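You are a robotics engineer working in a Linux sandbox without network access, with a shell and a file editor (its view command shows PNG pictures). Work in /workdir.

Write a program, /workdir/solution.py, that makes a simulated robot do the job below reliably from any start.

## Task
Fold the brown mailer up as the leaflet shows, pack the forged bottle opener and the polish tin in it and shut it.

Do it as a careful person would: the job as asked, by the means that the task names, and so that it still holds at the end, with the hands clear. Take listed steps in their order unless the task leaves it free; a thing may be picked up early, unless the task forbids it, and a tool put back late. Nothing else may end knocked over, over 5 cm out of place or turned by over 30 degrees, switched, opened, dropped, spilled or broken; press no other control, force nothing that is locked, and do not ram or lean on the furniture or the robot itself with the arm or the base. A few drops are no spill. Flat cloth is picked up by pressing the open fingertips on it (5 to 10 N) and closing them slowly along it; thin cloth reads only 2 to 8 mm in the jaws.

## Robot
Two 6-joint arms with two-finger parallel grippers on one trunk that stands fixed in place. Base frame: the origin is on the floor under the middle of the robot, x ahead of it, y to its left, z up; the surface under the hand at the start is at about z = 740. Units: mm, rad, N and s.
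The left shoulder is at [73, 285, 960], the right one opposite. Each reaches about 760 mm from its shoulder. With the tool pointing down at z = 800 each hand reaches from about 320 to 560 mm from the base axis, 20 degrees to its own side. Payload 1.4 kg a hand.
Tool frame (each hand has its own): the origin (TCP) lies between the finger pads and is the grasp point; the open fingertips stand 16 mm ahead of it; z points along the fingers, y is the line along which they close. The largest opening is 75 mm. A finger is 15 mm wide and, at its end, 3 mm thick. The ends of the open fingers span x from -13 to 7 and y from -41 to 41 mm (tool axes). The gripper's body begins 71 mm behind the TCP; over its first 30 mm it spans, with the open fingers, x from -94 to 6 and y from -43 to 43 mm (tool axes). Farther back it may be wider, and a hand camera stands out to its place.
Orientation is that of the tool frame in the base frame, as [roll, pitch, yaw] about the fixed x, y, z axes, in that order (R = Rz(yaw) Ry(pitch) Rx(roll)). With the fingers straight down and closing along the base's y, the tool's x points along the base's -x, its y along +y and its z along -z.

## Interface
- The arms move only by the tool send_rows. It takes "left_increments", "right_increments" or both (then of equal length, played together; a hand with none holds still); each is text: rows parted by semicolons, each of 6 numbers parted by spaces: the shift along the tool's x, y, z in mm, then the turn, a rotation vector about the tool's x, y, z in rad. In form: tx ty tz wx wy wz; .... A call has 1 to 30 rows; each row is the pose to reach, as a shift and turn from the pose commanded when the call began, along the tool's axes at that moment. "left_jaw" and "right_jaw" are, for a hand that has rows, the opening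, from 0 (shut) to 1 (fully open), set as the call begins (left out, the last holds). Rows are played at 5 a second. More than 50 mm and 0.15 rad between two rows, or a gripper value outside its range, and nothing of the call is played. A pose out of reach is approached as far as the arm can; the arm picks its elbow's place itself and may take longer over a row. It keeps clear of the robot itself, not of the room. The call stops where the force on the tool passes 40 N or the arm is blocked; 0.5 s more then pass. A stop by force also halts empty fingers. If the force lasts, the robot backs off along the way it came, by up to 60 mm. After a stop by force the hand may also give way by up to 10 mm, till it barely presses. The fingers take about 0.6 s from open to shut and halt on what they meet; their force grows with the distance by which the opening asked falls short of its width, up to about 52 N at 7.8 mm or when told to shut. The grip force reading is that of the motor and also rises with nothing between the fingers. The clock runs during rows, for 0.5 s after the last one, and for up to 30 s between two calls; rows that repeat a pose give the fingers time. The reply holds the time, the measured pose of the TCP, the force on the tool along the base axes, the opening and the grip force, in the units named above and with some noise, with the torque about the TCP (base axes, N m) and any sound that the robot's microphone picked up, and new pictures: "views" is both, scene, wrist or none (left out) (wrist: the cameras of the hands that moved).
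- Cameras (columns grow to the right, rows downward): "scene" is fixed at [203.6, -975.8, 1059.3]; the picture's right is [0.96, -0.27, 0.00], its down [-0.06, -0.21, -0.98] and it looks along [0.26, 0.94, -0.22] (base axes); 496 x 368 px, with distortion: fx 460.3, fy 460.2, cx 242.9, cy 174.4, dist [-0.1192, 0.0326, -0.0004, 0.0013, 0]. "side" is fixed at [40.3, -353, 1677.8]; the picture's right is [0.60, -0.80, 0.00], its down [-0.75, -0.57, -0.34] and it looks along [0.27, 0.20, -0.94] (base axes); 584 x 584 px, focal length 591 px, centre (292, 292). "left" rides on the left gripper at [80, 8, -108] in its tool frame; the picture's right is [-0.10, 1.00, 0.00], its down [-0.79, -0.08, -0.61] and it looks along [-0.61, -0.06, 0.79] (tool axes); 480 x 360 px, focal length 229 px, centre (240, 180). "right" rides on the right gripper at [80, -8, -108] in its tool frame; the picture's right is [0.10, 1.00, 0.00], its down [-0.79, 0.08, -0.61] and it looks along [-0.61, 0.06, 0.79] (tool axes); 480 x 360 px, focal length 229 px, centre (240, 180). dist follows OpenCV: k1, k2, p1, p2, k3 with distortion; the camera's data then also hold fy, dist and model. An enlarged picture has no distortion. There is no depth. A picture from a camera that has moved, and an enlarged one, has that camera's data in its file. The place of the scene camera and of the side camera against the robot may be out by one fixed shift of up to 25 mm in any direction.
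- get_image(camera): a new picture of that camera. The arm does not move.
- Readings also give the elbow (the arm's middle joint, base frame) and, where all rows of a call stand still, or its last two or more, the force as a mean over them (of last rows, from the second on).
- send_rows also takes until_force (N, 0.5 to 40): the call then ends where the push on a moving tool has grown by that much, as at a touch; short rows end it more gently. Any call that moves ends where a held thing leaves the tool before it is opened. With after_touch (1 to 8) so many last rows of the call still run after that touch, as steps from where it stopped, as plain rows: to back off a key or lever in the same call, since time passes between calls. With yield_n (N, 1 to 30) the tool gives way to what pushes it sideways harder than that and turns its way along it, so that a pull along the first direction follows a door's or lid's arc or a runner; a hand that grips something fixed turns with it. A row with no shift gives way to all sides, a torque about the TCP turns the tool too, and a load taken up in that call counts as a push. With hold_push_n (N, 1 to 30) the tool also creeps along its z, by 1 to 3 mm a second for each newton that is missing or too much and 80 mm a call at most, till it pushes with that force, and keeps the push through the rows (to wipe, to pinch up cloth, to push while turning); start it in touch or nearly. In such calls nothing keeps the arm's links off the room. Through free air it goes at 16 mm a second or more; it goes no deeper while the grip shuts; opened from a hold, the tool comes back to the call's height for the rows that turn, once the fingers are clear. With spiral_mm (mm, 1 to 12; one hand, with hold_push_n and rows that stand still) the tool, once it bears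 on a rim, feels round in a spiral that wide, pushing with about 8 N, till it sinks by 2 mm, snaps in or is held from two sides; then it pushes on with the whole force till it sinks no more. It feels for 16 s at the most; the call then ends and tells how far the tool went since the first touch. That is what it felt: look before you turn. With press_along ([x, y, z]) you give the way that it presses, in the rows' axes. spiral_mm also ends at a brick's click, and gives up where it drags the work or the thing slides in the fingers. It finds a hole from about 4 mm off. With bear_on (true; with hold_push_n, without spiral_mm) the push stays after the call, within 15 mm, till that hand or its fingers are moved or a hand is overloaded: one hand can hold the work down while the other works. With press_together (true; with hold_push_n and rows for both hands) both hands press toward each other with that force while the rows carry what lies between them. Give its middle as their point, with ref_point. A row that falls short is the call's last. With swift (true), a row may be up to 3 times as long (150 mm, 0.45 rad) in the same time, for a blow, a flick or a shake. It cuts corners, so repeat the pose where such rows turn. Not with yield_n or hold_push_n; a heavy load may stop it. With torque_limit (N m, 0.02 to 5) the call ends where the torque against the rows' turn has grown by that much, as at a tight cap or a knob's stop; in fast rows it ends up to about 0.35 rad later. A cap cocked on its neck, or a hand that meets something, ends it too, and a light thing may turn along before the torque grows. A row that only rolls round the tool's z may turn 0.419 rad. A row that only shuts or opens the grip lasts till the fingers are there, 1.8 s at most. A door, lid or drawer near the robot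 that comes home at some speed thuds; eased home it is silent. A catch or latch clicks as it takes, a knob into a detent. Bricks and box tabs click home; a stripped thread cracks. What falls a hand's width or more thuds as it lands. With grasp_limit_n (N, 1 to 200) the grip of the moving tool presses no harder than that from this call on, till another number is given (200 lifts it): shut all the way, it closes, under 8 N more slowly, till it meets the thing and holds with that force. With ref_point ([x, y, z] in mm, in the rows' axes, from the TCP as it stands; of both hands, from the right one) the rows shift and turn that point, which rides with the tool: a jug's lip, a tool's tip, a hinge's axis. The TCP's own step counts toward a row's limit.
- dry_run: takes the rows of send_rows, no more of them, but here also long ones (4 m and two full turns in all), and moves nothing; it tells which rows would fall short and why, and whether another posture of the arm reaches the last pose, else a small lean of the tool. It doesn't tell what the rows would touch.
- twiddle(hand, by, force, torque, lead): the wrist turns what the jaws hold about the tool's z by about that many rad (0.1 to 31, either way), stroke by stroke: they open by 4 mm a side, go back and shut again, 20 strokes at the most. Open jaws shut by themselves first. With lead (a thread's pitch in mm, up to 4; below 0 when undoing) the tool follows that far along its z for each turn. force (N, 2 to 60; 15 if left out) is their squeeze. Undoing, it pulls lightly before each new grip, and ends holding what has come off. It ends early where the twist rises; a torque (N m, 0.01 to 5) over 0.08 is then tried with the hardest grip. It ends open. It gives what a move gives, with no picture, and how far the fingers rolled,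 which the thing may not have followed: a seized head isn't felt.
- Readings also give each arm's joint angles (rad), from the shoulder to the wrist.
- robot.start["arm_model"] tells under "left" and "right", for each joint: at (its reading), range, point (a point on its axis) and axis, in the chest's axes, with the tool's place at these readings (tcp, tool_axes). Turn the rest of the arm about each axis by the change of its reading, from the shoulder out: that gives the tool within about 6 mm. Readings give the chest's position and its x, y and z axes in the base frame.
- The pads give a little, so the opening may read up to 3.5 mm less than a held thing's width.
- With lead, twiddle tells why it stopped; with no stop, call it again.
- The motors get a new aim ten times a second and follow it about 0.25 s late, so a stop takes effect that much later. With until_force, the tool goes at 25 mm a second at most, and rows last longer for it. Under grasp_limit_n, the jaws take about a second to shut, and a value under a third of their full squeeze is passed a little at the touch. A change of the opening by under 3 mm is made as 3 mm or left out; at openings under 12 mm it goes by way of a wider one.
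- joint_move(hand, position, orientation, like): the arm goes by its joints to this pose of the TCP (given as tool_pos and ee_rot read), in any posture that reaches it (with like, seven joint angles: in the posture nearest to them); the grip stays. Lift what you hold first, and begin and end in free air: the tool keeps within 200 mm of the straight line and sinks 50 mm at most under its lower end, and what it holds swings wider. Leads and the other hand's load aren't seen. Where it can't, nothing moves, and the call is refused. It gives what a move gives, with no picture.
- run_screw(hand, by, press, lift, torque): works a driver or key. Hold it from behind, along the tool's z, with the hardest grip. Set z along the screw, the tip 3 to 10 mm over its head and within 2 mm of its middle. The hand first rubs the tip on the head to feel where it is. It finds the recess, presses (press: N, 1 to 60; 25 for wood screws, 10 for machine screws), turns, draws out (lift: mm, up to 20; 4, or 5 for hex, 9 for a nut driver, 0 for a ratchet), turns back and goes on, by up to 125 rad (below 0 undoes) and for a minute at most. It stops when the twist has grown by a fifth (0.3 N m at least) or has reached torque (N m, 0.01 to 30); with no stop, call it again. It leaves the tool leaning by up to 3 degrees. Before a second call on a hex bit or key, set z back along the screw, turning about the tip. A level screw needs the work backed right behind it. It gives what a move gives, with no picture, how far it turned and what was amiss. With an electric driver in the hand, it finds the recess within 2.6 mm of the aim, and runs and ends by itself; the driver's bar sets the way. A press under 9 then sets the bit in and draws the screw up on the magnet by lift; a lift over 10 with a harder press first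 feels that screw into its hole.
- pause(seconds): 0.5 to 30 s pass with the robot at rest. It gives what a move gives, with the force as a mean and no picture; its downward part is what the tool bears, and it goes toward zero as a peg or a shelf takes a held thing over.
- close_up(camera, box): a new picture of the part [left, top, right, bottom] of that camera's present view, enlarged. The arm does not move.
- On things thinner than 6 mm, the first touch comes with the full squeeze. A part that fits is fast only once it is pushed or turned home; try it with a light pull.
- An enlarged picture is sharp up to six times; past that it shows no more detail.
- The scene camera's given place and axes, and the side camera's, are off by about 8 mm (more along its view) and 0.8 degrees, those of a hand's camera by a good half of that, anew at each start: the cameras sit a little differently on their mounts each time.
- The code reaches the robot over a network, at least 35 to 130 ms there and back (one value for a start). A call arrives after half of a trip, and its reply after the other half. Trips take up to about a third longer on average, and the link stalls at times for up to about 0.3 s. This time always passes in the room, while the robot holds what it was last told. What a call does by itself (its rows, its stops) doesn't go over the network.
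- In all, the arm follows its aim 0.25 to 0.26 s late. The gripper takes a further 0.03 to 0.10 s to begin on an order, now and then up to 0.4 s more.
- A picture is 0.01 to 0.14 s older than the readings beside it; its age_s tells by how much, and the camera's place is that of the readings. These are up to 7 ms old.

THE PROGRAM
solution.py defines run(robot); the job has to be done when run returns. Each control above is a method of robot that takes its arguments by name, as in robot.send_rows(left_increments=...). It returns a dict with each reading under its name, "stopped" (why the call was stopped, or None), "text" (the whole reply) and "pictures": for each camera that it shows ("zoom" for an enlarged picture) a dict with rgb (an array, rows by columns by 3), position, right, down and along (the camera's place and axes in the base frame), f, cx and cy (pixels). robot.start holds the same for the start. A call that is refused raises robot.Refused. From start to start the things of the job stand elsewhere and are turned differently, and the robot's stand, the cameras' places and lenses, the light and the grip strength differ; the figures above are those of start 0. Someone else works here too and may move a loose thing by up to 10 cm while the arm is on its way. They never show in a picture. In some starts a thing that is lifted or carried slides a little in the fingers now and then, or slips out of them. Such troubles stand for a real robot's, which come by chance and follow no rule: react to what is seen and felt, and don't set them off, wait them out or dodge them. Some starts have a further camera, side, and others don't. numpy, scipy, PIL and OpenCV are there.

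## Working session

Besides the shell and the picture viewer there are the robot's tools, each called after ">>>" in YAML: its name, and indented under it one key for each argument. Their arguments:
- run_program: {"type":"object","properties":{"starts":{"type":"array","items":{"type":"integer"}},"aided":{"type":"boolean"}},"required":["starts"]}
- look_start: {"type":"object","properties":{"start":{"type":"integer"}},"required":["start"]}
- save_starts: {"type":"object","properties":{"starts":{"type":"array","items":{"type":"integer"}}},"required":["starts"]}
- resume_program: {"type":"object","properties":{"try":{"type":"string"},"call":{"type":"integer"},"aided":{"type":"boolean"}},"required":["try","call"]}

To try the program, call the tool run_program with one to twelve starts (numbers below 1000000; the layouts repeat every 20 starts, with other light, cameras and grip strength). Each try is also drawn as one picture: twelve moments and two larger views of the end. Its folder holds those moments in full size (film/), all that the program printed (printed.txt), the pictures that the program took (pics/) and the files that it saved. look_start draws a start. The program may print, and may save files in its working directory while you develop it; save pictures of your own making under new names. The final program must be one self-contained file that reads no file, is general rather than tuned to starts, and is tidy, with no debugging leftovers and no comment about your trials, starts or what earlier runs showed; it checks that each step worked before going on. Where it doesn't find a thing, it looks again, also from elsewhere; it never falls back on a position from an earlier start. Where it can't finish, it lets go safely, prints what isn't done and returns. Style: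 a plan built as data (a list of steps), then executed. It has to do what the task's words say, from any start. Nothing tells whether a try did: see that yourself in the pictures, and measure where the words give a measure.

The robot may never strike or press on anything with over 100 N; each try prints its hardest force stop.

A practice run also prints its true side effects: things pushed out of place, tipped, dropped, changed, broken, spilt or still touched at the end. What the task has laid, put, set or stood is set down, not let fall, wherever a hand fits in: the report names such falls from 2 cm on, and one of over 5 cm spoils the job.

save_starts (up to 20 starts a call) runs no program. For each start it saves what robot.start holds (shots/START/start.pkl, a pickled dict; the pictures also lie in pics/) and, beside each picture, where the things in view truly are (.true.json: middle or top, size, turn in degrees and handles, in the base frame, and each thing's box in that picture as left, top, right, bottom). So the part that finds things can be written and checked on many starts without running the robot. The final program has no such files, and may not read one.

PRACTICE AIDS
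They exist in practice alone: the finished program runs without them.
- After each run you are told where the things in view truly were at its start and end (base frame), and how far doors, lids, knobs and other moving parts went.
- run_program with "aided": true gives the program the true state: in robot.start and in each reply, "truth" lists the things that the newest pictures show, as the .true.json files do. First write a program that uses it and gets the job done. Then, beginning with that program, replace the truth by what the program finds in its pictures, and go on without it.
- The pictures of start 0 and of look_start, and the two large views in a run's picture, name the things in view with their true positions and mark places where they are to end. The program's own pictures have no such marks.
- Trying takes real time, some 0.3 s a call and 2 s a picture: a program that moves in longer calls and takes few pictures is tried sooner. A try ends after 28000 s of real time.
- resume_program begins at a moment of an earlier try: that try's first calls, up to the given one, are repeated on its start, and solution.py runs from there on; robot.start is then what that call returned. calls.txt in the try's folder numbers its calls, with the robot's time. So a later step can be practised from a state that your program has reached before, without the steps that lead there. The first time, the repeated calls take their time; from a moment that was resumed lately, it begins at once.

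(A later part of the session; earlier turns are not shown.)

```bash
cd /workdir; wc -l src/*.py dev/*.py; for d in runs/074_*; do echo == $d; cat $d/say.txt; done
```

```text
   175 src/a_geo.py
   101 src/b_blank.py
   175 src/c_vision.py
   165 src/c_wtrack.py
   215 src/d_rig.py
    71 src/e_goals.py
   123 src/g_job.py
    72 src/h_asurvey.py
   179 src/h_awares.py
   407 src/h_steps.py
    58 src/h_xplan.py
     2 dev/all.py
    85 dev/base0.py
    34 dev/clear.py
   137 dev/devtools.py
    17 dev/e1.py
     7 dev/e2.py
    20 dev/e3.py
    15 dev/e4.py
    37 dev/e5.py
    94 dev/h.py
    59 dev/mock.py
    18 dev/shapes.py
    27 dev/x1.py
    12 dev/x10.py
    33 dev/x11.py
    18 dev/x12.py
    16 dev/x13.py
    23 dev/x14.py
    19 dev/x15.py
    10 dev/x16.py
    31 dev/x17.py
    23 dev/x18.py
    17 dev/x19.py
    23 dev/x2.py
    26 dev/x20.py
    18 dev/x21.py
    18 dev/x22.py
    22 dev/x23.py
    41 dev/x24.py
    31 dev/x25.py
    17 dev/x26.py
    23 dev/x27.py
    29 dev/x28.py
    29 dev/x29.py
    23 dev/x3.py
    14 dev/x30.py
    19 dev/x31.py
    33 dev/x4.py
    20 dev/x5.py
    17 dev/x6.py
    22 dev/x7.py
    27 dev/x8.py
    40 dev/x9.py
    11 dev/y1.py
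     9 dev/y2.py
     5 dev/y3.py
    18 dev/y4.py
     5 dev/y5.py
     3 dev/y6.py
    15 dev/z1.py
  3053 total
== runs/074_start14
OK  calibrate #0 n=7 t=22 off [-11.4   1.7  -0.2] 0.90 [322. -59. -73.] err [ 0.  0. -0.]
OK  locate o #0 n=8 t=26 opener [ 364. -361.   42.] true [376.0, -364.0, 750.0] -136.0 0
OK  locate t #0 n=9 t=29 tin [296. 311. -16.] true [304.0, 308.0, 750.0] 63.0 0
OK  drag_blank #0 n=17 t=45 0.88 [306. -10. -87.] err [ 0.3 -0.5  0.2]
  !! 23  ['left hand out of reach, approached as far as the arm can: row 10 (row 10: the arm would meet the other arm; short by 1.0 mm and 0.052 rad)', 'right hand out of reach, approached as far as the arm can: row 10 (row 10: the arm would meet the other arm; short by 3.0 mm and 0.105 rad)']
  TROUBLE calibrate 23 left hand out of reach, approached as far as the arm can: row 10 (row 10: the arm would meet the other arm; sh ['calibrate:1077', 'views_from:1044']
  !! 25  ['left hand out of reach, approached as far as the arm can: row 1 (row 1: the arm would meet the other arm; short by 11.0 mm and 0.0 rad)']
  !! 27  ['right hand out of reach, approached as far as the arm can: row 1 (row 1: the arm would meet the other arm; short by 9.0 mm and 0.0 rad)']
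OK  calibrate #0 n=27 t=69
  !! 28  ['right hand out of reach, approached as far as the arm can: row 1 (row 1: the arm would meet the other arm; short by 26.0 mm and 0.105 rad)']
  TROUBLE lift_side_flap l 28 right hand out of reach, approached as far as the arm can: row 1 (row 1: the arm would meet the other arm; sho ['lift_side_flap:1355', 'press:983', 'fly:942']
  !! 30  ['left hand out of reach, approached as far as the arm can: row 1 (row 1: the arm would meet the other arm; short by 11.0 mm and 0.0 rad)']
NOT lift_side_flap l #0 n=33 t=79 0.88 [307.  -9. -87.] err [ 1.2 -0.   0.3] Lrim -8/-0 Linner 5/0
OK  lift_side_flap l #1 n=46 t=109 0.86 [311. -17. -86.] err [1.5 0.  0.1] Lrim 5/1 Linner 15/21
OK  crease_rim l #0 n=60 t=145 0.90 [310. -24. -85.] err [ 1.1 -0.1 -0.1] Lrim 21/20 Linner 18/22
OK  lift_side_flap r #0 n=73 t=175 0.91 [310. -19. -86.] err [1.1 0.2 0.2] Rrim -5/1 Rinner 25/18
NOT crease_rim r #0 n=87 t=210 0.87 [309. -15. -86.] err [ 1.3 -0.4  0.2] Rrim 25/19 Rinner 10/21
OK  crease_rim r #1 n=101 t=245 0.88 [308. -10. -86.] err [1.  0.3 0.1] Rrim 23/22 Rinner 14/20
OK  lift_back_ear l #0 n=114 t=274 0.86 [307. -11. -86.] err [ 0.9 -0.3  0.1] Lback ear 42/37 Rinner 14/20
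NOT crease_back_ear l #0 n=125 t=306 0.87 [308. -13. -87.] err [ 1.2 -0.1  0.1] Lback ear 28/24
OK  crease_back_ear l #1 n=137 t=341 0.89 [309. -12. -87.] err [ 1.5 -0.1  0.3] Lback ear 92/92
OK  lift_back_ear r #0 n=150 t=368 0.85 [309. -14. -87.] err [ 1.3 -0.5  0.3] Rback ear 22/19
OK  crease_back_ear r #0 n=162 t=402 0.89 [310. -14. -87.] err [0.9 0.  0.1] Rback ear 92/92
OK  raise_back #0 n=174 t=441 0.81 [389. -11. -86.] err [1.  0.2 0.3] back 43/44
  !! 182 stopped in row 2 (left hand): the force on the tool passed its limit at 40 N (the readings []
  TROUBLE crease_front 182 stopped in row 2 (left hand): the force on the tool passed its limit at 40 N (the readings are from after the  ['crease_front:1480', 'move:935']
NOT crease_front #0 n=187 t=467 0.78 [391. -13. -86.] err [1.6 0.1 0.2] front -0/1 back 43/43
  !! 195 stopped in row 1 (left hand): the force on the tool passed its limit at 40 N (the readings []
  TROUBLE crease_front 195 stopped in row 1 (left hand): the force on the tool passed its limit at 40 N (the readings are from after the  ['crease_front:1480', 'move:935']
NOT crease_front #1 n=200 t=494 0.79 [396. -15. -87.] err [ 1.1 -0.1  0.2] front -0/1 back 43/43
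  !! 213 stopped in row 6 (right hand): the force on the tool passed its limit at 40 N (the reading []
  TROUBLE crease_front 213 stopped in row 6 (right hand): the force on the tool passed its limit at 40 N (the readings are from after the ['crease_front:1491', 'move:935']
NOT crease_front #2 n=218 t=531 0.80 [416. -13. -92.] err [ 1.6 -0.3  0.1] front 5/5 back 42/42
  !! 231 stopped in row 12 (right hand): the force on the tool passed its limit at 40 N (the readin []
  TROUBLE crease_front 231 stopped in row 12 (right hand): the force on the tool passed its limit at 40 N (the readings are from after th ['crease_front:1491', 'move:935']
NOT crease_front #3 n=236 t=569 0.76 [428. -17. -98.] err [ 0.9 -0.7  0.1] front 37/38 back 42/42
FAILED could not raise the front wall
real 648 s [438, -18, 741] -98 0 | back 42, front 38, Lback ear 90, Linner 21, Lrim 19, Rback ear 92, Rinner 20, Rrim 21
== runs/074_start3
OK  calibrate #0 n=7 t=23 off [-7.2  0.   0. ] 0.91 [379. -96. -91.] err [0. 0. 0.]
OK  locate o #0 n=8 t=26 opener [ 570. -293.  -10.] true [577.0, -291.0, 750.0] 169.0 0
OK  locate t #0 n=9 t=29 tin [526. 223. -13.] true [527.0, 222.0, 750.0] 143.0 0
NOT drag_blank #0 n=17 t=46 0.90 [317. -15. -91.] err [ 1.4 -0.4 -0. ]
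OK  drag_blank #1 n=25 t=59 0.89 [307.  -2. -90.] err [ 1.6 -0.3 -0.3]
  !! 31  ['left hand out of reach, approached as far as the arm can: row 10 (row 10: the arm would meet the other arm; short by 2.0 mm and 0.087 rad)', 'right hand out of reach, approached as far as the arm can: row 10 (row 10: the arm would meet the other arm; short by 2.0 mm and 0.052 rad)']
  TROUBLE calibrate 31 left hand out of reach, approached as far as the arm can: row 10 (row 10: the arm would meet the other arm; sh ['calibrate:1077', 'views_from:1044']
  !! 33  ['left hand out of reach, approached as far as the arm can: row 1 (row 1: the arm would meet the other arm; short by 11.0 mm and 0.0 rad)']
OK  calibrate #0 n=35 t=84
  !! 36  ['right hand out of reach, approached as far as the arm can: row 4 (row 4: the arm would meet the other arm; short by 22.0 mm and 0.105 rad)']
  TROUBLE lift_side_flap l 36 right hand out of reach, approached as far as the arm can: row 4 (row 4: the arm would meet the other arm; sho ['lift_side_flap:1355', 'press:983', 'fly:942']
  !! 38  ['left hand out of reach, approached as far as the arm can: row 2 (row 2: the arm would meet the other arm; short by 11.0 mm and 0.0 rad)']
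NOT lift_side_flap l #0 n=40 t=92 0.91 [307.  -2. -90.] err [ 2.3 -0.8 -0.4] Lrim -5/-0 Linner 5/0
OK  lift_side_flap l #1 n=53 t=122 0.88 [309.  -7. -89.] err [ 2.8  0.1 -0.2] Lrim 9/1 Linner 16/25
OK  crease_rim l #0 n=67 t=157 0.88 [307. -11. -89.] err [ 3.2  0.3 -0.2] Lrim 20/19 Linner 23/25
OK  lift_side_flap r #0 n=80 t=187 0.86 [307.  -8. -90.] err [ 3.1 -0.  -0.3] Rrim 14/3 Rinner 19/31
OK  crease_rim r #0 n=94 t=222 0.87 [307.  -4. -90.] err [ 3.1  0.1 -0.3] Rrim 27/15 Rinner 20/32
OK  lift_back_ear l #0 n=107 t=250 0.86 [307.  -3. -90.] err [ 3.1 -0.  -0.3] Lback ear 25/22 Rrim 26/15 Rinner 19/32
OK  crease_back_ear l #0 n=119 t=284 0.87 [307.  -3. -90.] err [ 2.7 -0.  -0.4] Lback ear 92/92 Rrim 25/15 Rinner 19/31
OK  lift_back_ear r #0 n=132 t=312 0.88 [307.  -4. -90.] err [ 2.6 -0.7 -0.4] Rback ear 23/20 Rrim 26/15 Rinner 20/31
OK  crease_back_ear r #0 n=144 t=346 0.89 [308.  -4. -90.] err [ 2.4 -0.2 -0.2] Rback ear 95/94 Rrim 25/15 Rinner 20/31
OK  raise_back #0 n=156 t=385 0.79 [400.  -3. -91.] err [ 2.2 -0.8 -0.2] back 46/45 Rrim 25/15 Rinner 20/31
NOT crease_front #0 n=174 t=444 0.71 [417.   1. -98.] err [ 2.3 -1.6  0. ] front 6/6 back 46/44 Router -9/0 Rrim 38/14 Rinner 24/31
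OK  park t #0 n=184 t=465 tin [389. 375.  49.] true [390.0, 374.0, 750.0] 143.0 0
  !! 199 stopped in row 4 (right hand): the force on the tool passed its limit at 40 N (the reading []
  TROUBLE crease_front 199 stopped in row 4 (right hand): the force on the tool passed its limit at 40 N (the readings are from after the ['crease_front:1495', 'move:935']
NOT crease_front #1 n=205 t=531 0.75 [ 431.    1. -102.] err [2.1 0.1 0.1] front 45/45 back 44/43 Rrim 26/14 Rinner 20/31
OK  crease_front #2 n=218 t=589 0.73 [ 432.    2. -102.] err [ 2.1 -0.5 -0.3] front 94/95 back 44/43 Lfront ear -5/-39 Rfront ear 27/-39 Rrim 24/14 Rinner 18/31
OK  crease_front_ear l #0 n=235 t=647 0.76 [ 433.    3. -102.] err [ 2.3 -0.9 -0.1] Lfront ear 172/-39 Rfront ear 27/-39 Rrim 24/14 Rinner 18/31
NOT crease_front_ear r #0 n=251 t=699 0.70 [ 433.    3. -102.] err [ 2.3 -0.3 -0. ] Lfront ear 174/-39 Rfront ear 26/-39 Rrim 25/14 Rinner 18/31
NOT crease_front_ear r #1 n=268 t=754 0.74 [ 433.    3. -102.] err [ 2.4 -0.4 -0. ] Lfront ear 183/-39 Rfront ear 33/-39 Rrim 24/14 Rinner 17/31
NOT crease_front_ear r #2 n=285 t=810 0.74 [ 433.    2. -102.] err [ 3.1 -1.2 -0.3] Lfront ear 183/-39 Rfront ear 34/-39 Rrim 25/14 Rinner 17/31
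FAILED could not fold the right front ear
real 901 s [437, 3, 742] -102 0 | back 43, front 87, Lback ear 90, Lfront ear -39, Linner 24, Lrim 18, Rback ear 90, Rfront ear -39, Rinner 31, Rrim 14
== runs/074_start6
OK  calibrate #0 n=7 t=23 off [-4.2  5.8  0.5] 0.90 [504. 128.  80.] err [-0.  0.  0.]
OK  locate o #0 n=8 t=27 opener [ 523. -254.   46.] true [523.0, -261.0, 750.0] -133.0 0
OK  locate t #0 n=10 t=32 tin [617. 440.  16.] true [617.0, 431.0, 750.0] -136.0 0
NOT drag_blank #0 n=18 t=50 0.90 [435. -52.  36.] err [1.4 1.3 0.3]
OK  park o #0 n=28 t=68 opener [ 390. -373.   48.] true [384.0, -378.0, 750.0] -132.0 0
NOT drag_blank #1 n=36 t=85 0.86 [343. -58.   2.] err [2.2 1.6 0.3]
NOT drag_blank #2 n=44 t=102 0.88 [319. -51. -44.] err [1.3 0.8 0.1]
NOT drag_blank #3 n=52 t=119 0.89 [289.  -4. -84.] err [1.7 1.7 0. ]
OK  drag_blank #4 n=60 t=132 0.90 [299.   0. -88.] err [ 2.3  1.3 -0. ]
  !! 66 stopped in row 11 (left hand): the arm was blocked (arm near the other arm); the commanded ['left hand out of reach, approached as far as the arm can: row 11 (row 11: the arm would meet the other arm; short by 2.0 mm and 0.07 rad)', 'right hand out of reach, approached as far as the arm can: row 11 (row 11: the arm would meet the other arm; short by 1.0 mm and 0.07 rad)']
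  TROUBLE calibrate 66 stopped in row 11 (left hand): the arm was blocked (arm near the other arm); the commanded pose is now the mea ['calibrate:1077', 'views_from:1044']
  !! 70  ['right hand out of reach, approached as far as the arm can: row 6 (row 6: the arm would meet the other arm; short by 12.0 mm and 0.0 rad)']
OK  calibrate #0 n=70 t=159
  !! 71  ['right hand out of reach, approached as far as the arm can: row 4 (row 4: the arm would meet the other arm; short by 25.0 mm and 0.122 rad)']
  TROUBLE lift_side_flap l 71 right hand out of reach, approached as far as the arm can: row 4 (row 4: the arm would meet the other arm; sho ['lift_side_flap:1355', 'press:983', 'fly:942']
  !! 73  ['right hand out of reach, approached as far as the arm can: row 1 (row 1: the arm would meet the other arm; short by 7.0 mm and 0.0 rad)']
NOT lift_side_flap l #0 n=74 t=166 0.88 [299.  -0. -88.] err [ 2.2  0.7 -0.1] Lrim -3/-0 Linner 1/0
OK  lift_side_flap l #1 n=87 t=196 0.87 [301.   0. -88.] err [2.4 0.2 0.3] Lrim 8/2 Linner 31/32
OK  lift_side_flap r #0 n=100 t=225 0.87 [303.   5. -89.] err [2.8 0.3 0.4] Lrim 8/2 Rrim 2/1 Rinner 28/28
OK  crease_rim r #0 n=114 t=261 0.88 [302.   8. -89.] err [3.4 0.8 0.3] Rrim 17/16 Rinner 26/28
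OK  crease_rim l #0 n=128 t=296 0.87 [298.   9. -89.] err [1.8 0.3 0.1] Lrim 17/14 Linner 27/32
OK  lift_back_ear l #0 n=141 t=324 0.84 [300.   9. -89.] err [2.9 0.6 0.3] Lback ear 38/37
OK  crease_back_ear l #0 n=153 t=359 0.86 [300.  10. -89.] err [2.8 0.4 0.3] Lback ear 92/92
OK  lift_back_ear r #0 n=166 t=387 0.85 [300.   9. -89.] err [2.7 0.4 0.3] Rback ear 26/24
OK  crease_back_ear r #0 n=178 t=421 0.87 [300.   8. -89.] err [ 2.4 -0.1  0.1] Rback ear 92/92
OK  raise_back #0 n=190 t=459 0.85 [388.   9. -89.] err [1.5 0.4 0.1] back 43/42
NOT crease_front #0 n=208 t=519 0.79 [409.  11. -94.] err [3.1 0.9 0.3] front 28/28 back 42/41
NOT crease_front #1 n=219 t=566 0.79 [ 421.   13. -101.] err [ 3.4  0.3 -0.2] front 32/32 back 42/41
OK  crease_front #2 n=232 t=623 0.69 [ 426.   15. -104.] err [2.4 0.6 0.2] front 88/91 back 42/42 Lfront ear -5/-28 Rfront ear 28/-28
OK  crease_front_ear l #0 n=247 t=674 0.72 [ 425.   14. -104.] err [1.9 0.2 0.1] Lfront ear 95/95 Rfront ear 17/-28
NOT crease_front_ear r #0 n=263 t=726 0.77 [ 425.   15. -103.] err [1.9 1.1 0.3] Rfront ear 22/-28
NOT crease_front_ear r #1 n=279 t=778 0.73 [ 425.   15. -103.] err [1.9 1.4 0.4] Rfront ear 33/-27
NOT crease_front_ear r #2 n=295 t=828 0.73 [ 425.   15. -103.] err [2.5 1.2 0.2] Rfront ear 2/-27
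FAILED could not fold the right front ear
real 925 s [426, 8, 742] -104 0 | back 42, front 90, Lback ear 90, Lfront ear 95, Linner 31, Lrim 13, Rback ear 89, Rfront ear -27, Rinner 27, Rrim 15
```

```bash
cd /workdir; cat src/a_geo.py src/b_blank.py src/d_rig.py
```

```text
import re
from collections import Counter, namedtuple

import cv2
import numpy as np
from scipy.optimize import least_squares
from scipy.spatial.transform import Rotation

TABLE_Z = 740.0
TIP = 16.0
HANDS = ('left', 'right')
SIDE = {'left': 1, 'right': -1}
OTHER = {'left': 'right', 'right': 'left'}


class Failed(Exception):
    """A step that could not be done."""


# ---------------------------------------------------------------- poses

def rod(axis, angle):
    """Rotation matrix about a unit axis."""
    x, y, z = axis
    k = np.array([[0, -z, y], [z, 0, -x], [-y, x, 0]], float)
    return np.eye(3) + np.sin(angle) * k + (1 - np.cos(angle)) * k @ k


def rotv(v):
    angle = np.linalg.norm(v)
    return rod(np.asarray(v) / angle, angle) if angle > 1e-12 else np.eye(3)


def logr(R):
    v = np.array([R[2, 1] - R[1, 2], R[0, 2] - R[2, 0], R[1, 0] - R[0, 1]]) / 2
    s, c = np.linalg.norm(v), (np.trace(R) - 1) / 2
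    if c < -0.99:
        return Rotation.from_matrix(R).as_rotvec()
    return v * (np.arctan2(s, c) / s) if s > 1e-12 else v


def rx(deg):
    return rod((1, 0, 0), np.radians(deg))


def ry(deg):
    return rod((0, 1, 0), np.radians(deg))


def rz(deg):
    return rod((0, 0, 1), np.radians(deg))


def pose(R=np.eye(3), p=(0, 0, 0)):
    T = np.eye(4)
    T[:3, :3], T[:3, 3] = R, p
    return T


def shift(x=0.0, y=0.0, z=0.0):
    return pose(p=(x, y, z))


def inv(T):
    return pose(T[:3, :3].T, -T[:3, :3].T @ T[:3, 3])


def apply(T, points):
    return np.asarray(points, float) @ T[:3, :3].T + T[:3, 3]


def nudge(x):
    """Small motion: three shifts in mm, three turns in mm at a lever of 200 mm."""
    return pose(rotv(np.asarray(x[3:]) / 200), x[:3])


def twist(T):
    """Inverse of nudge."""
    return np.r_[T[:3, 3], 200 * logr(T[:3, :3])]


def between(A, B, s):
    return pose(A[:3, :3] @ rotv(s * logr(A[:3, :3].T @ B[:3, :3])), A[:3, 3] * (1 - s) + B[:3, 3] * s)


def on_table(x, y, yaw):
    return pose(rz(yaw), (x, y, TABLE_Z))


def place_of(T):
    """Inverse of on_table."""
    return np.array([T[0, 3], T[1, 3], np.degrees(np.arctan2(T[1, 0], T[0, 0]))])


def wrap(deg, period=360):
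    return (deg + period / 2) % period - period / 2


def sind(deg):
    return np.sin(np.radians(deg))


def cosd(deg):
    return np.cos(np.radians(deg))


def unit(v):
    return np.asarray(v, float) / (np.linalg.norm(v) + 1e-9)


DOWN = np.diag([-1.0, 1.0, -1.0])
UP = np.array([0, 0, 1.0])
NO_PUSH = np.zeros(3)


# ---------------------------------------------------------------- arm kinematics

JOINT_POINTS = np.array([[60, 0, 0], [80, 0, 0], [80, 0, 264], [325, 0, 324], [399, 0, 324], [399, 0, 324]], float)
JOINT_ZERO = np.array([0, 0, np.pi / 2, 0, np.pi / 2, 0])
JOINT_LOW = np.array([-2.583, -1.536, 0.035, -1.536, 0.035, -2.059])
JOINT_HIGH = np.array([3.019, 2.059, 3.054, 1.536, 3.107, 2.059])
JOINT_AXES = {h: np.array([[0, 0, -s], [0, 1, 0], [0, 1, 0], [0, 1, 0], [0, 0, s], [-s, 0, 0]], float)
              for h, s in SIDE.items()}
TOOL_ZERO = pose(ry(90), (565.3, 0, 280))
LINK_MASSES = [(1, (80, 0, 132), 1.3), (2, (200, 0, 310), 1.0), (3, (375, 0, 340), 0.45),
               (4, (410, 0, 324), 0.4), (5, (470, 0, 310), 0.75)]


def chain(hand, q):
    """Link frames, joint axes and joint points of an arm."""
    R, p = np.eye(3), np.array([0, 300.0 * SIDE[hand], 960])
    frames, axes, points = [], [], []
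    for axis, point, angle in zip(JOINT_AXES[hand], JOINT_POINTS, q - JOINT_ZERO):
        axes.append(R @ axis)
        points.append(R @ point + p)
        R = R @ rod(axis, angle)
        p = points[-1] - R @ point
        frames.append(pose(R, p))
    return frames, np.array(axes), np.array(points)


def fk(hand, q):
    return chain(hand, q)[0][-1] @ TOOL_ZERO


def ik(hand, T, q=(0.3, 0.7, 1.3, 1.0, 1.57, 0.0), limited=True):
    """Joint angles near q for a tool pose, and how far they fall short of it."""
    q = np.array(q, float)
    for _ in range(40):
        frames, axes, points = chain(hand, q)
        M = frames[-1] @ TOOL_ZERO
        e = np.r_[T[:3, 3] - M[:3, 3], 200 * logr(T[:3, :3] @ M[:3, :3].T)]
        if np.abs(e).max() < 0.02:
            break
        J = np.vstack([np.cross(axes, M[:3, 3] - points).T, 200 * axes.T])
        step = np.linalg.solve(J.T @ J + 25 * np.eye(6), J.T @ e)
        q = q + step * min(1, 0.5 / np.abs(step).max())
        if limited:
            q = np.clip(q, JOINT_LOW, JOINT_HIGH)
    return q, np.linalg.norm(e)


def joint_room(q):
    return np.minimum(q - JOINT_LOW, JOINT_HIGH - q).min()


def gravity_torques(hand, q):
    frames, axes, points = chain(hand, q)
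    torque = np.zeros(6)
    for j, centre, mass in LINK_MASSES:
        arm = apply(frames[j], centre) - points[:j + 1]
        torque[:j + 1] += 0.00981 * mass * (arm[:, 0] * axes[:j + 1, 1] - arm[:, 1] * axes[:j + 1, 0])
    return torque


# ---------------------------------------------------------------- the mailer
# Its frame lies on the table under the middle of the floor panel: u to the right, v toward the lid, w up.

CARD = 3.0
FLOOR_U, FLOOR_V, WALL_H = 98.2, 56.4, 53.0
EAR_U, RIM_U, INNER_U, SIDE_END = 94.8, 151.2, 158.0, 208.5
LID_V, TUCK_V, TUCK_END, WING_U = 109.4, 219.0, 265.2, 87.0
SLOTS = [(u * 91.6, v * 29.5) for u in (-1, 1) for v in (-1, 1)]


def mirrored(half):
    return half + [(-u, v) for u, v in reversed(half)]


def build_panels():
    """name: (parent, point on the hinge, hinge axis, outline when flat)."""
    ear = [(EAR_U, 59.6), (143.7, 59.8), (147.3, 63.5), (147.3, 90.3), (122, 105), (EAR_U, 106.8)]
    wing = [(WING_U, 111.5), (94.3, 113.4), (99, 116), (107, 122.3), (116, 133.2), (124.7, 147.8),
            (130.6, 157.6), (130.6, 196), (WING_U, 212)]
    inner = [(INNER_U, -53), (SIDE_END, -50.4), (SIDE_END, -41), (211, -39), (211, -21), (SIDE_END, -19)]
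    inner += [(u, -v) for u, v in reversed(inner)]
    front = [(0, -98.2), (4, -99), (7.5, -101), (10, -104.3), (11.5, -109), (EAR_U, -109), (EAR_U, -FLOOR_V)]
    tuck = [(82, TUCK_V), (82, 244), (80.3, 251.4), (76, 258.3), (68.7, 263.2), (60.4, TUCK_END)]
    panels = {
        'floor': (None, (0, 0), (1, 0), mirrored([(FLOOR_U, -FLOOR_V), (FLOOR_U, FLOOR_V)])),
        'front': ('floor', (0, -FLOOR_V), (-1, 0), mirrored(front)[:-1]),
        'back': ('floor', (0, FLOOR_V), (1, 0), mirrored([(EAR_U, FLOOR_V), (EAR_U, LID_V)])),
        'lid': ('back', (0, LID_V), (1, 0), mirrored([(WING_U, LID_V), (WING_U, TUCK_V)])),
        'tuck': ('lid', (0, TUCK_V), (1, 0), mirrored(tuck))}
    for hand in HANDS:
        s = -SIDE[hand]
        for name, parent, u0, outline in (
                ('front ear', 'front', EAR_U, [(u, -v) for u, v in ear]),
                ('back ear', 'back', EAR_U, ear),
                ('wing', 'lid', WING_U, wing),
                ('outer', 'floor', FLOOR_U, [(FLOOR_U, -57.7), (RIM_U, -57.7), (RIM_U, 57.7), (FLOOR_U, 57.7)]),
                ('rim', hand + ' outer', RIM_U, [(RIM_U, -53.3), (INNER_U, -53), (INNER_U, 53), (RIM_U, 53.3)]),
                ('inner', hand + ' rim', INNER_U, inner)):
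            panels[hand + ' ' + name] = (parent, (s * u0, 0), (0, -s), [(s * u, v) for u, v in outline])
    return panels


PANELS = build_panels()


def panel_frames(angles):
    """For each panel, the motion from its flat place to where these fold angles put it."""
    frames = {}
    for name, (parent, point, axis, _) in PANELS.items():
        R, p = rod((*axis, 0), np.radians(angles.get(name, 0.0))), np.array([*point, CARD / 2])
        frames[name] = (frames[parent] if parent else np.eye(4)) @ pose(R, p - R @ p)
    return frames


def inside(outline, u, v):
    """Which of the points lie within the outline."""
    hit = np.zeros(np.shape(u), bool)
    for (u0, v0), (u1, v1) in zip(outline, outline[1:] + outline[:1]):
        if v0 != v1:
            hit ^= ((v0 > v) != (v1 > v)) & (u < u0 + (v - v0) * (u1 - u0) / (v1 - v0))
    return hit


def on_blank(u, v):
    return np.any([inside(panel[3], u, v) for panel in PANELS.values()], axis=0)


def edge_samples(outline, step):
    """Points along an outline, with their outward normals."""
    corners = np.array(outline, float)
    ends = np.roll(corners, -1, axis=0)
    turn = np.sign(np.sum(corners[:, 0] * ends[:, 1] - corners[:, 1] * ends[:, 0]))
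    points, normals = [], []
    for a, b in zip(corners, ends):
        length = np.linalg.norm(b - a)
        if length > 4.5:
            t, n = (b - a) / length, max(1, int((length - 3) / step))
            points += [a + t * (1.5 + (i + 0.5) / n * (length - 3)) for i in range(n)]
            normals += [turn * np.array([t[1], -t[0]])] * n
    return np.array(points), np.array(normals)


def slot_outline(u, v):
    return [(u - 2.4, v - 11.6), (u + 2.4, v - 11.6), (u + 2.4, v + 11.6), (u - 2.4, v + 11.6)]


def flat_edges():
    """Where the flat blank borders on the table."""
    points, normals = (np.vstack(a) for a in zip(*(edge_samples(p[3], 4) for p in PANELS.values())))
    free = ~on_blank(*(points + 2 * normals).T) & ~on_blank(*(points + 6 * normals).T)
    points, normals = [points[free]], [normals[free]]
    for slot in SLOTS:
        p, n = edge_samples(slot_outline(*slot), 4)
        points.append(p)
        normals.append(-n)
    return (np.pad(np.vstack(a), ((0, 0), (0, 1))) for a in (points, normals))


FLAT_POINTS, FLAT_NORMALS = flat_edges()


# ---------------------------------------------------------------- the robot

class Arm:
    """One arm: what it reads, what it was told, and how the true arm differs from its readings."""

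    SAG = np.array([0, 0.03, 0.13, 0.4, 0.6, 0.6])
    STIFFNESS = np.array([240, 280, 240, 20, 15, 13.0])
    # Expected sizes: camera mount (6), joint offsets in degrees (6), further sag in degrees per N m (6), foot (6).
    SPREAD = np.array([5, 5, 5, 1.5, 1.5, 1.5, 1, 1, 1, 4, 2, 2, 0.01, 0.03, 0.05, 0.12, 0.3, 0.5, 12, 12, 8, 3, 3, 0.1])

    def __init__(self, hand):
        self.hand = hand
        self.errors, self.calibrated = np.zeros(24), False
        self.q = self.read = self.told = self.aim = self.width = self.force = None
        self.load = np.zeros(3)

    def let_be(self):
        """After a stop, the command is what the arm reads."""
        self.told, self.aim, self.load = self.read, self.q, np.zeros(3)

    def update(self, reply):
        h = self.hand
        self.read = pose(Rotation.from_euler('xyz', reply[h + '_ee_rot']).as_matrix(), reply[h + '_tool_pos'])
        self.q = np.delete(reply[h + '_joint angles'], 2)
        self.width = reply[h + '_width']
        self.force = np.array(reply.get(h + '_mean force', reply[h + '_contact_force']))

    def bend(self, torques, errors):
        return np.radians(errors[6:12] + (self.SAG + errors[12:18]) * torques)

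    def foot(self, errors):
        at = shift(60, 300 * SIDE[self.hand], 920)
        return at @ nudge(errors[18:]) @ inv(at)

    def tool(self, q=None, errors=None, torques=None):
        """True pose of the tool at these readings."""
        q = self.q if q is None else q
        errors = self.errors if errors is None else errors
        torques = gravity_torques(self.hand, q) if torques is None else torques
        return self.foot(errors) @ fk(self.hand, q + self.bend(torques, errors))

    def camera(self, q=None, errors=None, torques=None):
        errors = self.errors if errors is None else errors
        return self.tool(q, errors, torques) @ camera_mount(self.hand) @ nudge(errors[:6])

    def joints_for(self, T, near=None):
        """The readings at which the tool truly is at T, or None."""
        near = self.q if near is None else near
        true, short = ik(self.hand, inv(self.foot(self.errors)) @ T, near, limited=False)
        q = true - self.bend(gravity_torques(self.hand, true), self.errors)
        return q if short < 0.3 and joint_room(q) > 0.015 else None

    def levers(self, q):
        """Joint torques in N m for each newton at the fingertips."""
        frames, axes, points = chain(self.hand, q)
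        return np.cross(axes, apply(frames[-1] @ TOOL_ZERO, (0, 0, TIP)) - points) / 1000

    def straining(self, q, load):
        """The command under which the soft arm stays at q while its fingertips push with this force."""
        return q + (1 / self.STIFFNESS + np.radians(self.SAG)) * (self.levers(q) @ load)

    def strain(self):
        return self.STIFFNESS * (ik(self.hand, self.told, self.q)[0] - self.q)

    def push(self):
        """The force with which the fingertips push, from how far the joints trail their command."""
        weights = np.array([0.2, 0.2, 0.2, 1, 1, 1])
        return np.linalg.lstsq(self.levers(self.q) * weights[:, None], self.strain() * weights, rcond=None)[0]

    def fingertip(self):
        torques = gravity_torques(self.hand, self.q) - self.levers(self.q) @ self.push()
        return apply(self.tool(torques=torques), (0, 0, TIP))


class Rig:
    """Moves the two arms by true poses and takes pictures."""

    def __init__(self, robot):
        self.robot = robot
        self.arms = {hand: Arm(hand) for hand in HANDS}
        self.clicks = 0
        self.take(robot.start)
        for arm in self.arms.values():
            arm.let_be()

    def take(self, reply):
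        self.reply = reply
        self.clicks += reply['text'].count('click')
        for arm in self.arms.values():
            arm.update(reply)
        return reply

    def views(self):
        """The hand cameras' pictures of the last reply."""
        pictures = self.reply.get('pictures') or {}
        return [View(self.arms[h], pictures[h]) for h in HANDS if h in pictures]

    def wait(self, seconds):
        self.take(self.robot.pause(seconds=seconds))

    def line(self, hand, goals, step=25.0, turn=6.0):
        """Rows that take the tool on straight lines through these goals: true poses, or poses with a push."""
        arm = self.arms[hand]
        q, load = arm.aim, arm.load
        rows, last = [], arm.tool(q)
        for goal in goals:
            T, push = goal if isinstance(goal, tuple) else (goal, NO_PUSH)
            move = inv(last) @ T
            change = np.linalg.norm(push - load)
            far, angle = np.linalg.norm(move[:3, 3]), np.degrees(np.linalg.norm(logr(move[:3, :3])))
            n = max(1, int(0.99 + max(far / step, angle / turn, change / 5, (angle + change) / 8, (far + 5 * change) / 46)))
            for s in np.arange(1, n + 1) / n:
                q = arm.joints_for(between(last, T, s), q)
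                if q is None:
                    raise Failed(f'the {hand} hand does not reach {T[:3, 3].round()}')
                rows.append((q, load + (push - load) * s))
            last, load = T, push
        return rows

    def swing(self, hand, goals):
        """Rows that take the arm through these postures."""
        rows, last = [], self.arms[hand].aim
        for q in goals:
            fine = [fk(hand, last + (q - last) * s) for s in np.linspace(0, 1, 9)]
            moves = [inv(a) @ b for a, b in zip(fine, fine[1:])]
            n = int(8 * max(max(np.linalg.norm(m[:3, 3]) / 36, np.linalg.norm(logr(m[:3, :3])) / 0.12) for m in moves)) + 1
            rows += [(last + (q - last) * (i + 1) / n, np.zeros(3)) for i in range(n)]
            last = q
        return rows

    def play(self, rows, jaws=None, rest=1, look=False, **options):
        """Plays rows for one hand or both."""
        n = max(map(len, rows.values())) + rest
        rows = {h: r + r[-1:] * (n - len(r)) for h, r in rows.items()}
        slips = 0
        while n > 0:
            call, loaded = dict(options), {h: (a.aim, a.load) for h, a in self.arms.items() if a.load.any()}
            for hand in rows:
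                arm, part = self.arms[hand], rows[hand][:30]
                poses = [fk(hand, arm.straining(*row)) for row in part]
                call[hand + '_increments'] = '; '.join(
                    '%.3f %.3f %.3f %.5f %.5f %.5f' % (*T[:3, 3], *logr(T[:3, :3])) for T in inv(arm.told) @ poses)
                if jaws and hand in jaws:
                    call[hand + '_jaw'] = min(1.0, jaws[hand] / 75)
                arm.told, (arm.aim, arm.load) = poses[-1], part[-1]
            if look and n <= 30:
                call['views'] = 'wrist'
            reply = self.take(self.robot.send_rows(**call))
            trouble = reply['stopped'] or re.search('.*out of reach.*', reply['text'])
            if not trouble:
                rows, n = {h: r[30:] for h, r in rows.items()}, n - 30
                continue
            for hand, arm in self.arms.items():
                if hand in rows or reply['stopped']:
                    arm.let_be()
            slips += 1
            if 'left the tool' not in str(trouble) or slips > 2:
                raise Failed(reply['stopped'] or trouble[0])
            # Card that springs off the fingers ends the call and unloads both arms: load them again and go on.
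            done = int(re.search(r'row (\d+)', trouble)[1]) - 1
            rows = {h: r[done:] for h, r in {**{h: [row] * n for h, row in loaded.items()}, **rows}.items()}
            rows = {h: [(r[0][0], r[0][1] * s) for s in (0.25, 0.5, 0.75)] + r for h, r in rows.items()}
            n += 3 - done

    def move(self, goals, jaws=None, step=25.0, turn=6.0, **options):
        self.play({h: self.line(h, g, step, turn) for h, g in goals.items()}, jaws, **options)

    def fly(self, goals, jaws=None, **options):
        """Moves by the joints, through free air."""
        postures = {h: self.arms[h].joints_for(T) for h, T in goals.items()}
        for hand, q in postures.items():
            if q is None:
                raise Failed(f'the {hand} hand does not reach {goals[hand][:3, 3].round()}')
        self.play({h: self.swing(h, [q]) for h, q in postures.items()}, jaws, **options)


class Calibration:
    """Finds each arm's errors from its camera's views of the flat blank."""

    def __init__(self, arms):
        self.arms = arms
        self.places = []
        self.sightings = []

    def add(self, view, camera, weight):
        self.sightings.append((view.hand, view.q, gravity_torques(view.hand, view.q), len(self.places) - 1,
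                               inv(camera), weight))

    def misfits(self, hand, errors, places):
        arm, blanks = self.arms[hand], [inv(on_table(*p)) for p in places]
        return [weight @ twist(seen @ blanks[k] @ arm.camera(q, errors, torques))
                for h, q, torques, k, seen, weight in self.sightings if h == hand]

    def solve(self):
        """Gauss-Newton steps on both arms' errors and the blank's places; views that fit badly count less."""
        for _ in range(4):
            x = np.r_[self.arms['left'].errors, self.arms['right'].errors, np.ravel(self.places)]
            spread = np.r_[Arm.SPREAD, Arm.SPREAD, np.full(len(x) - 48, 1e3)]
            A, b = [np.diag(1 / spread)], [np.r_[-x[:48] / spread[:48], np.zeros(len(x) - 48)]]
            for i, hand in enumerate(HANDS):
                def misfit(y):
                    return np.ravel(self.misfits(hand, y[24 * i:24 * i + 24], y[48:].reshape(-1, 3)))
                r = misfit(x)
                J = np.zeros((len(r), len(x)))
                for k in [*range(24 * i, 24 * i + 24), *range(48, len(x))]:
                    J[:, k] = (misfit(x + 0.01 * np.eye(len(x))[k]) - r) / 0.01
                size = np.linalg.norm(r.reshape(-1, 6), axis=1)
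                trust = np.repeat(1 / np.sqrt(1 + (size / max(6, 2 * np.median(np.r_[size, 0]))) ** 2), 6)
                A.append(J * trust[:, None])
                b.append(-r * trust)
            x += np.linalg.lstsq(np.vstack(A), np.concatenate(b), rcond=None)[0]
            self.arms['left'].errors, self.arms['right'].errors = x[:24], x[24:48]
            self.places = list(x[48:].reshape(-1, 3))
```

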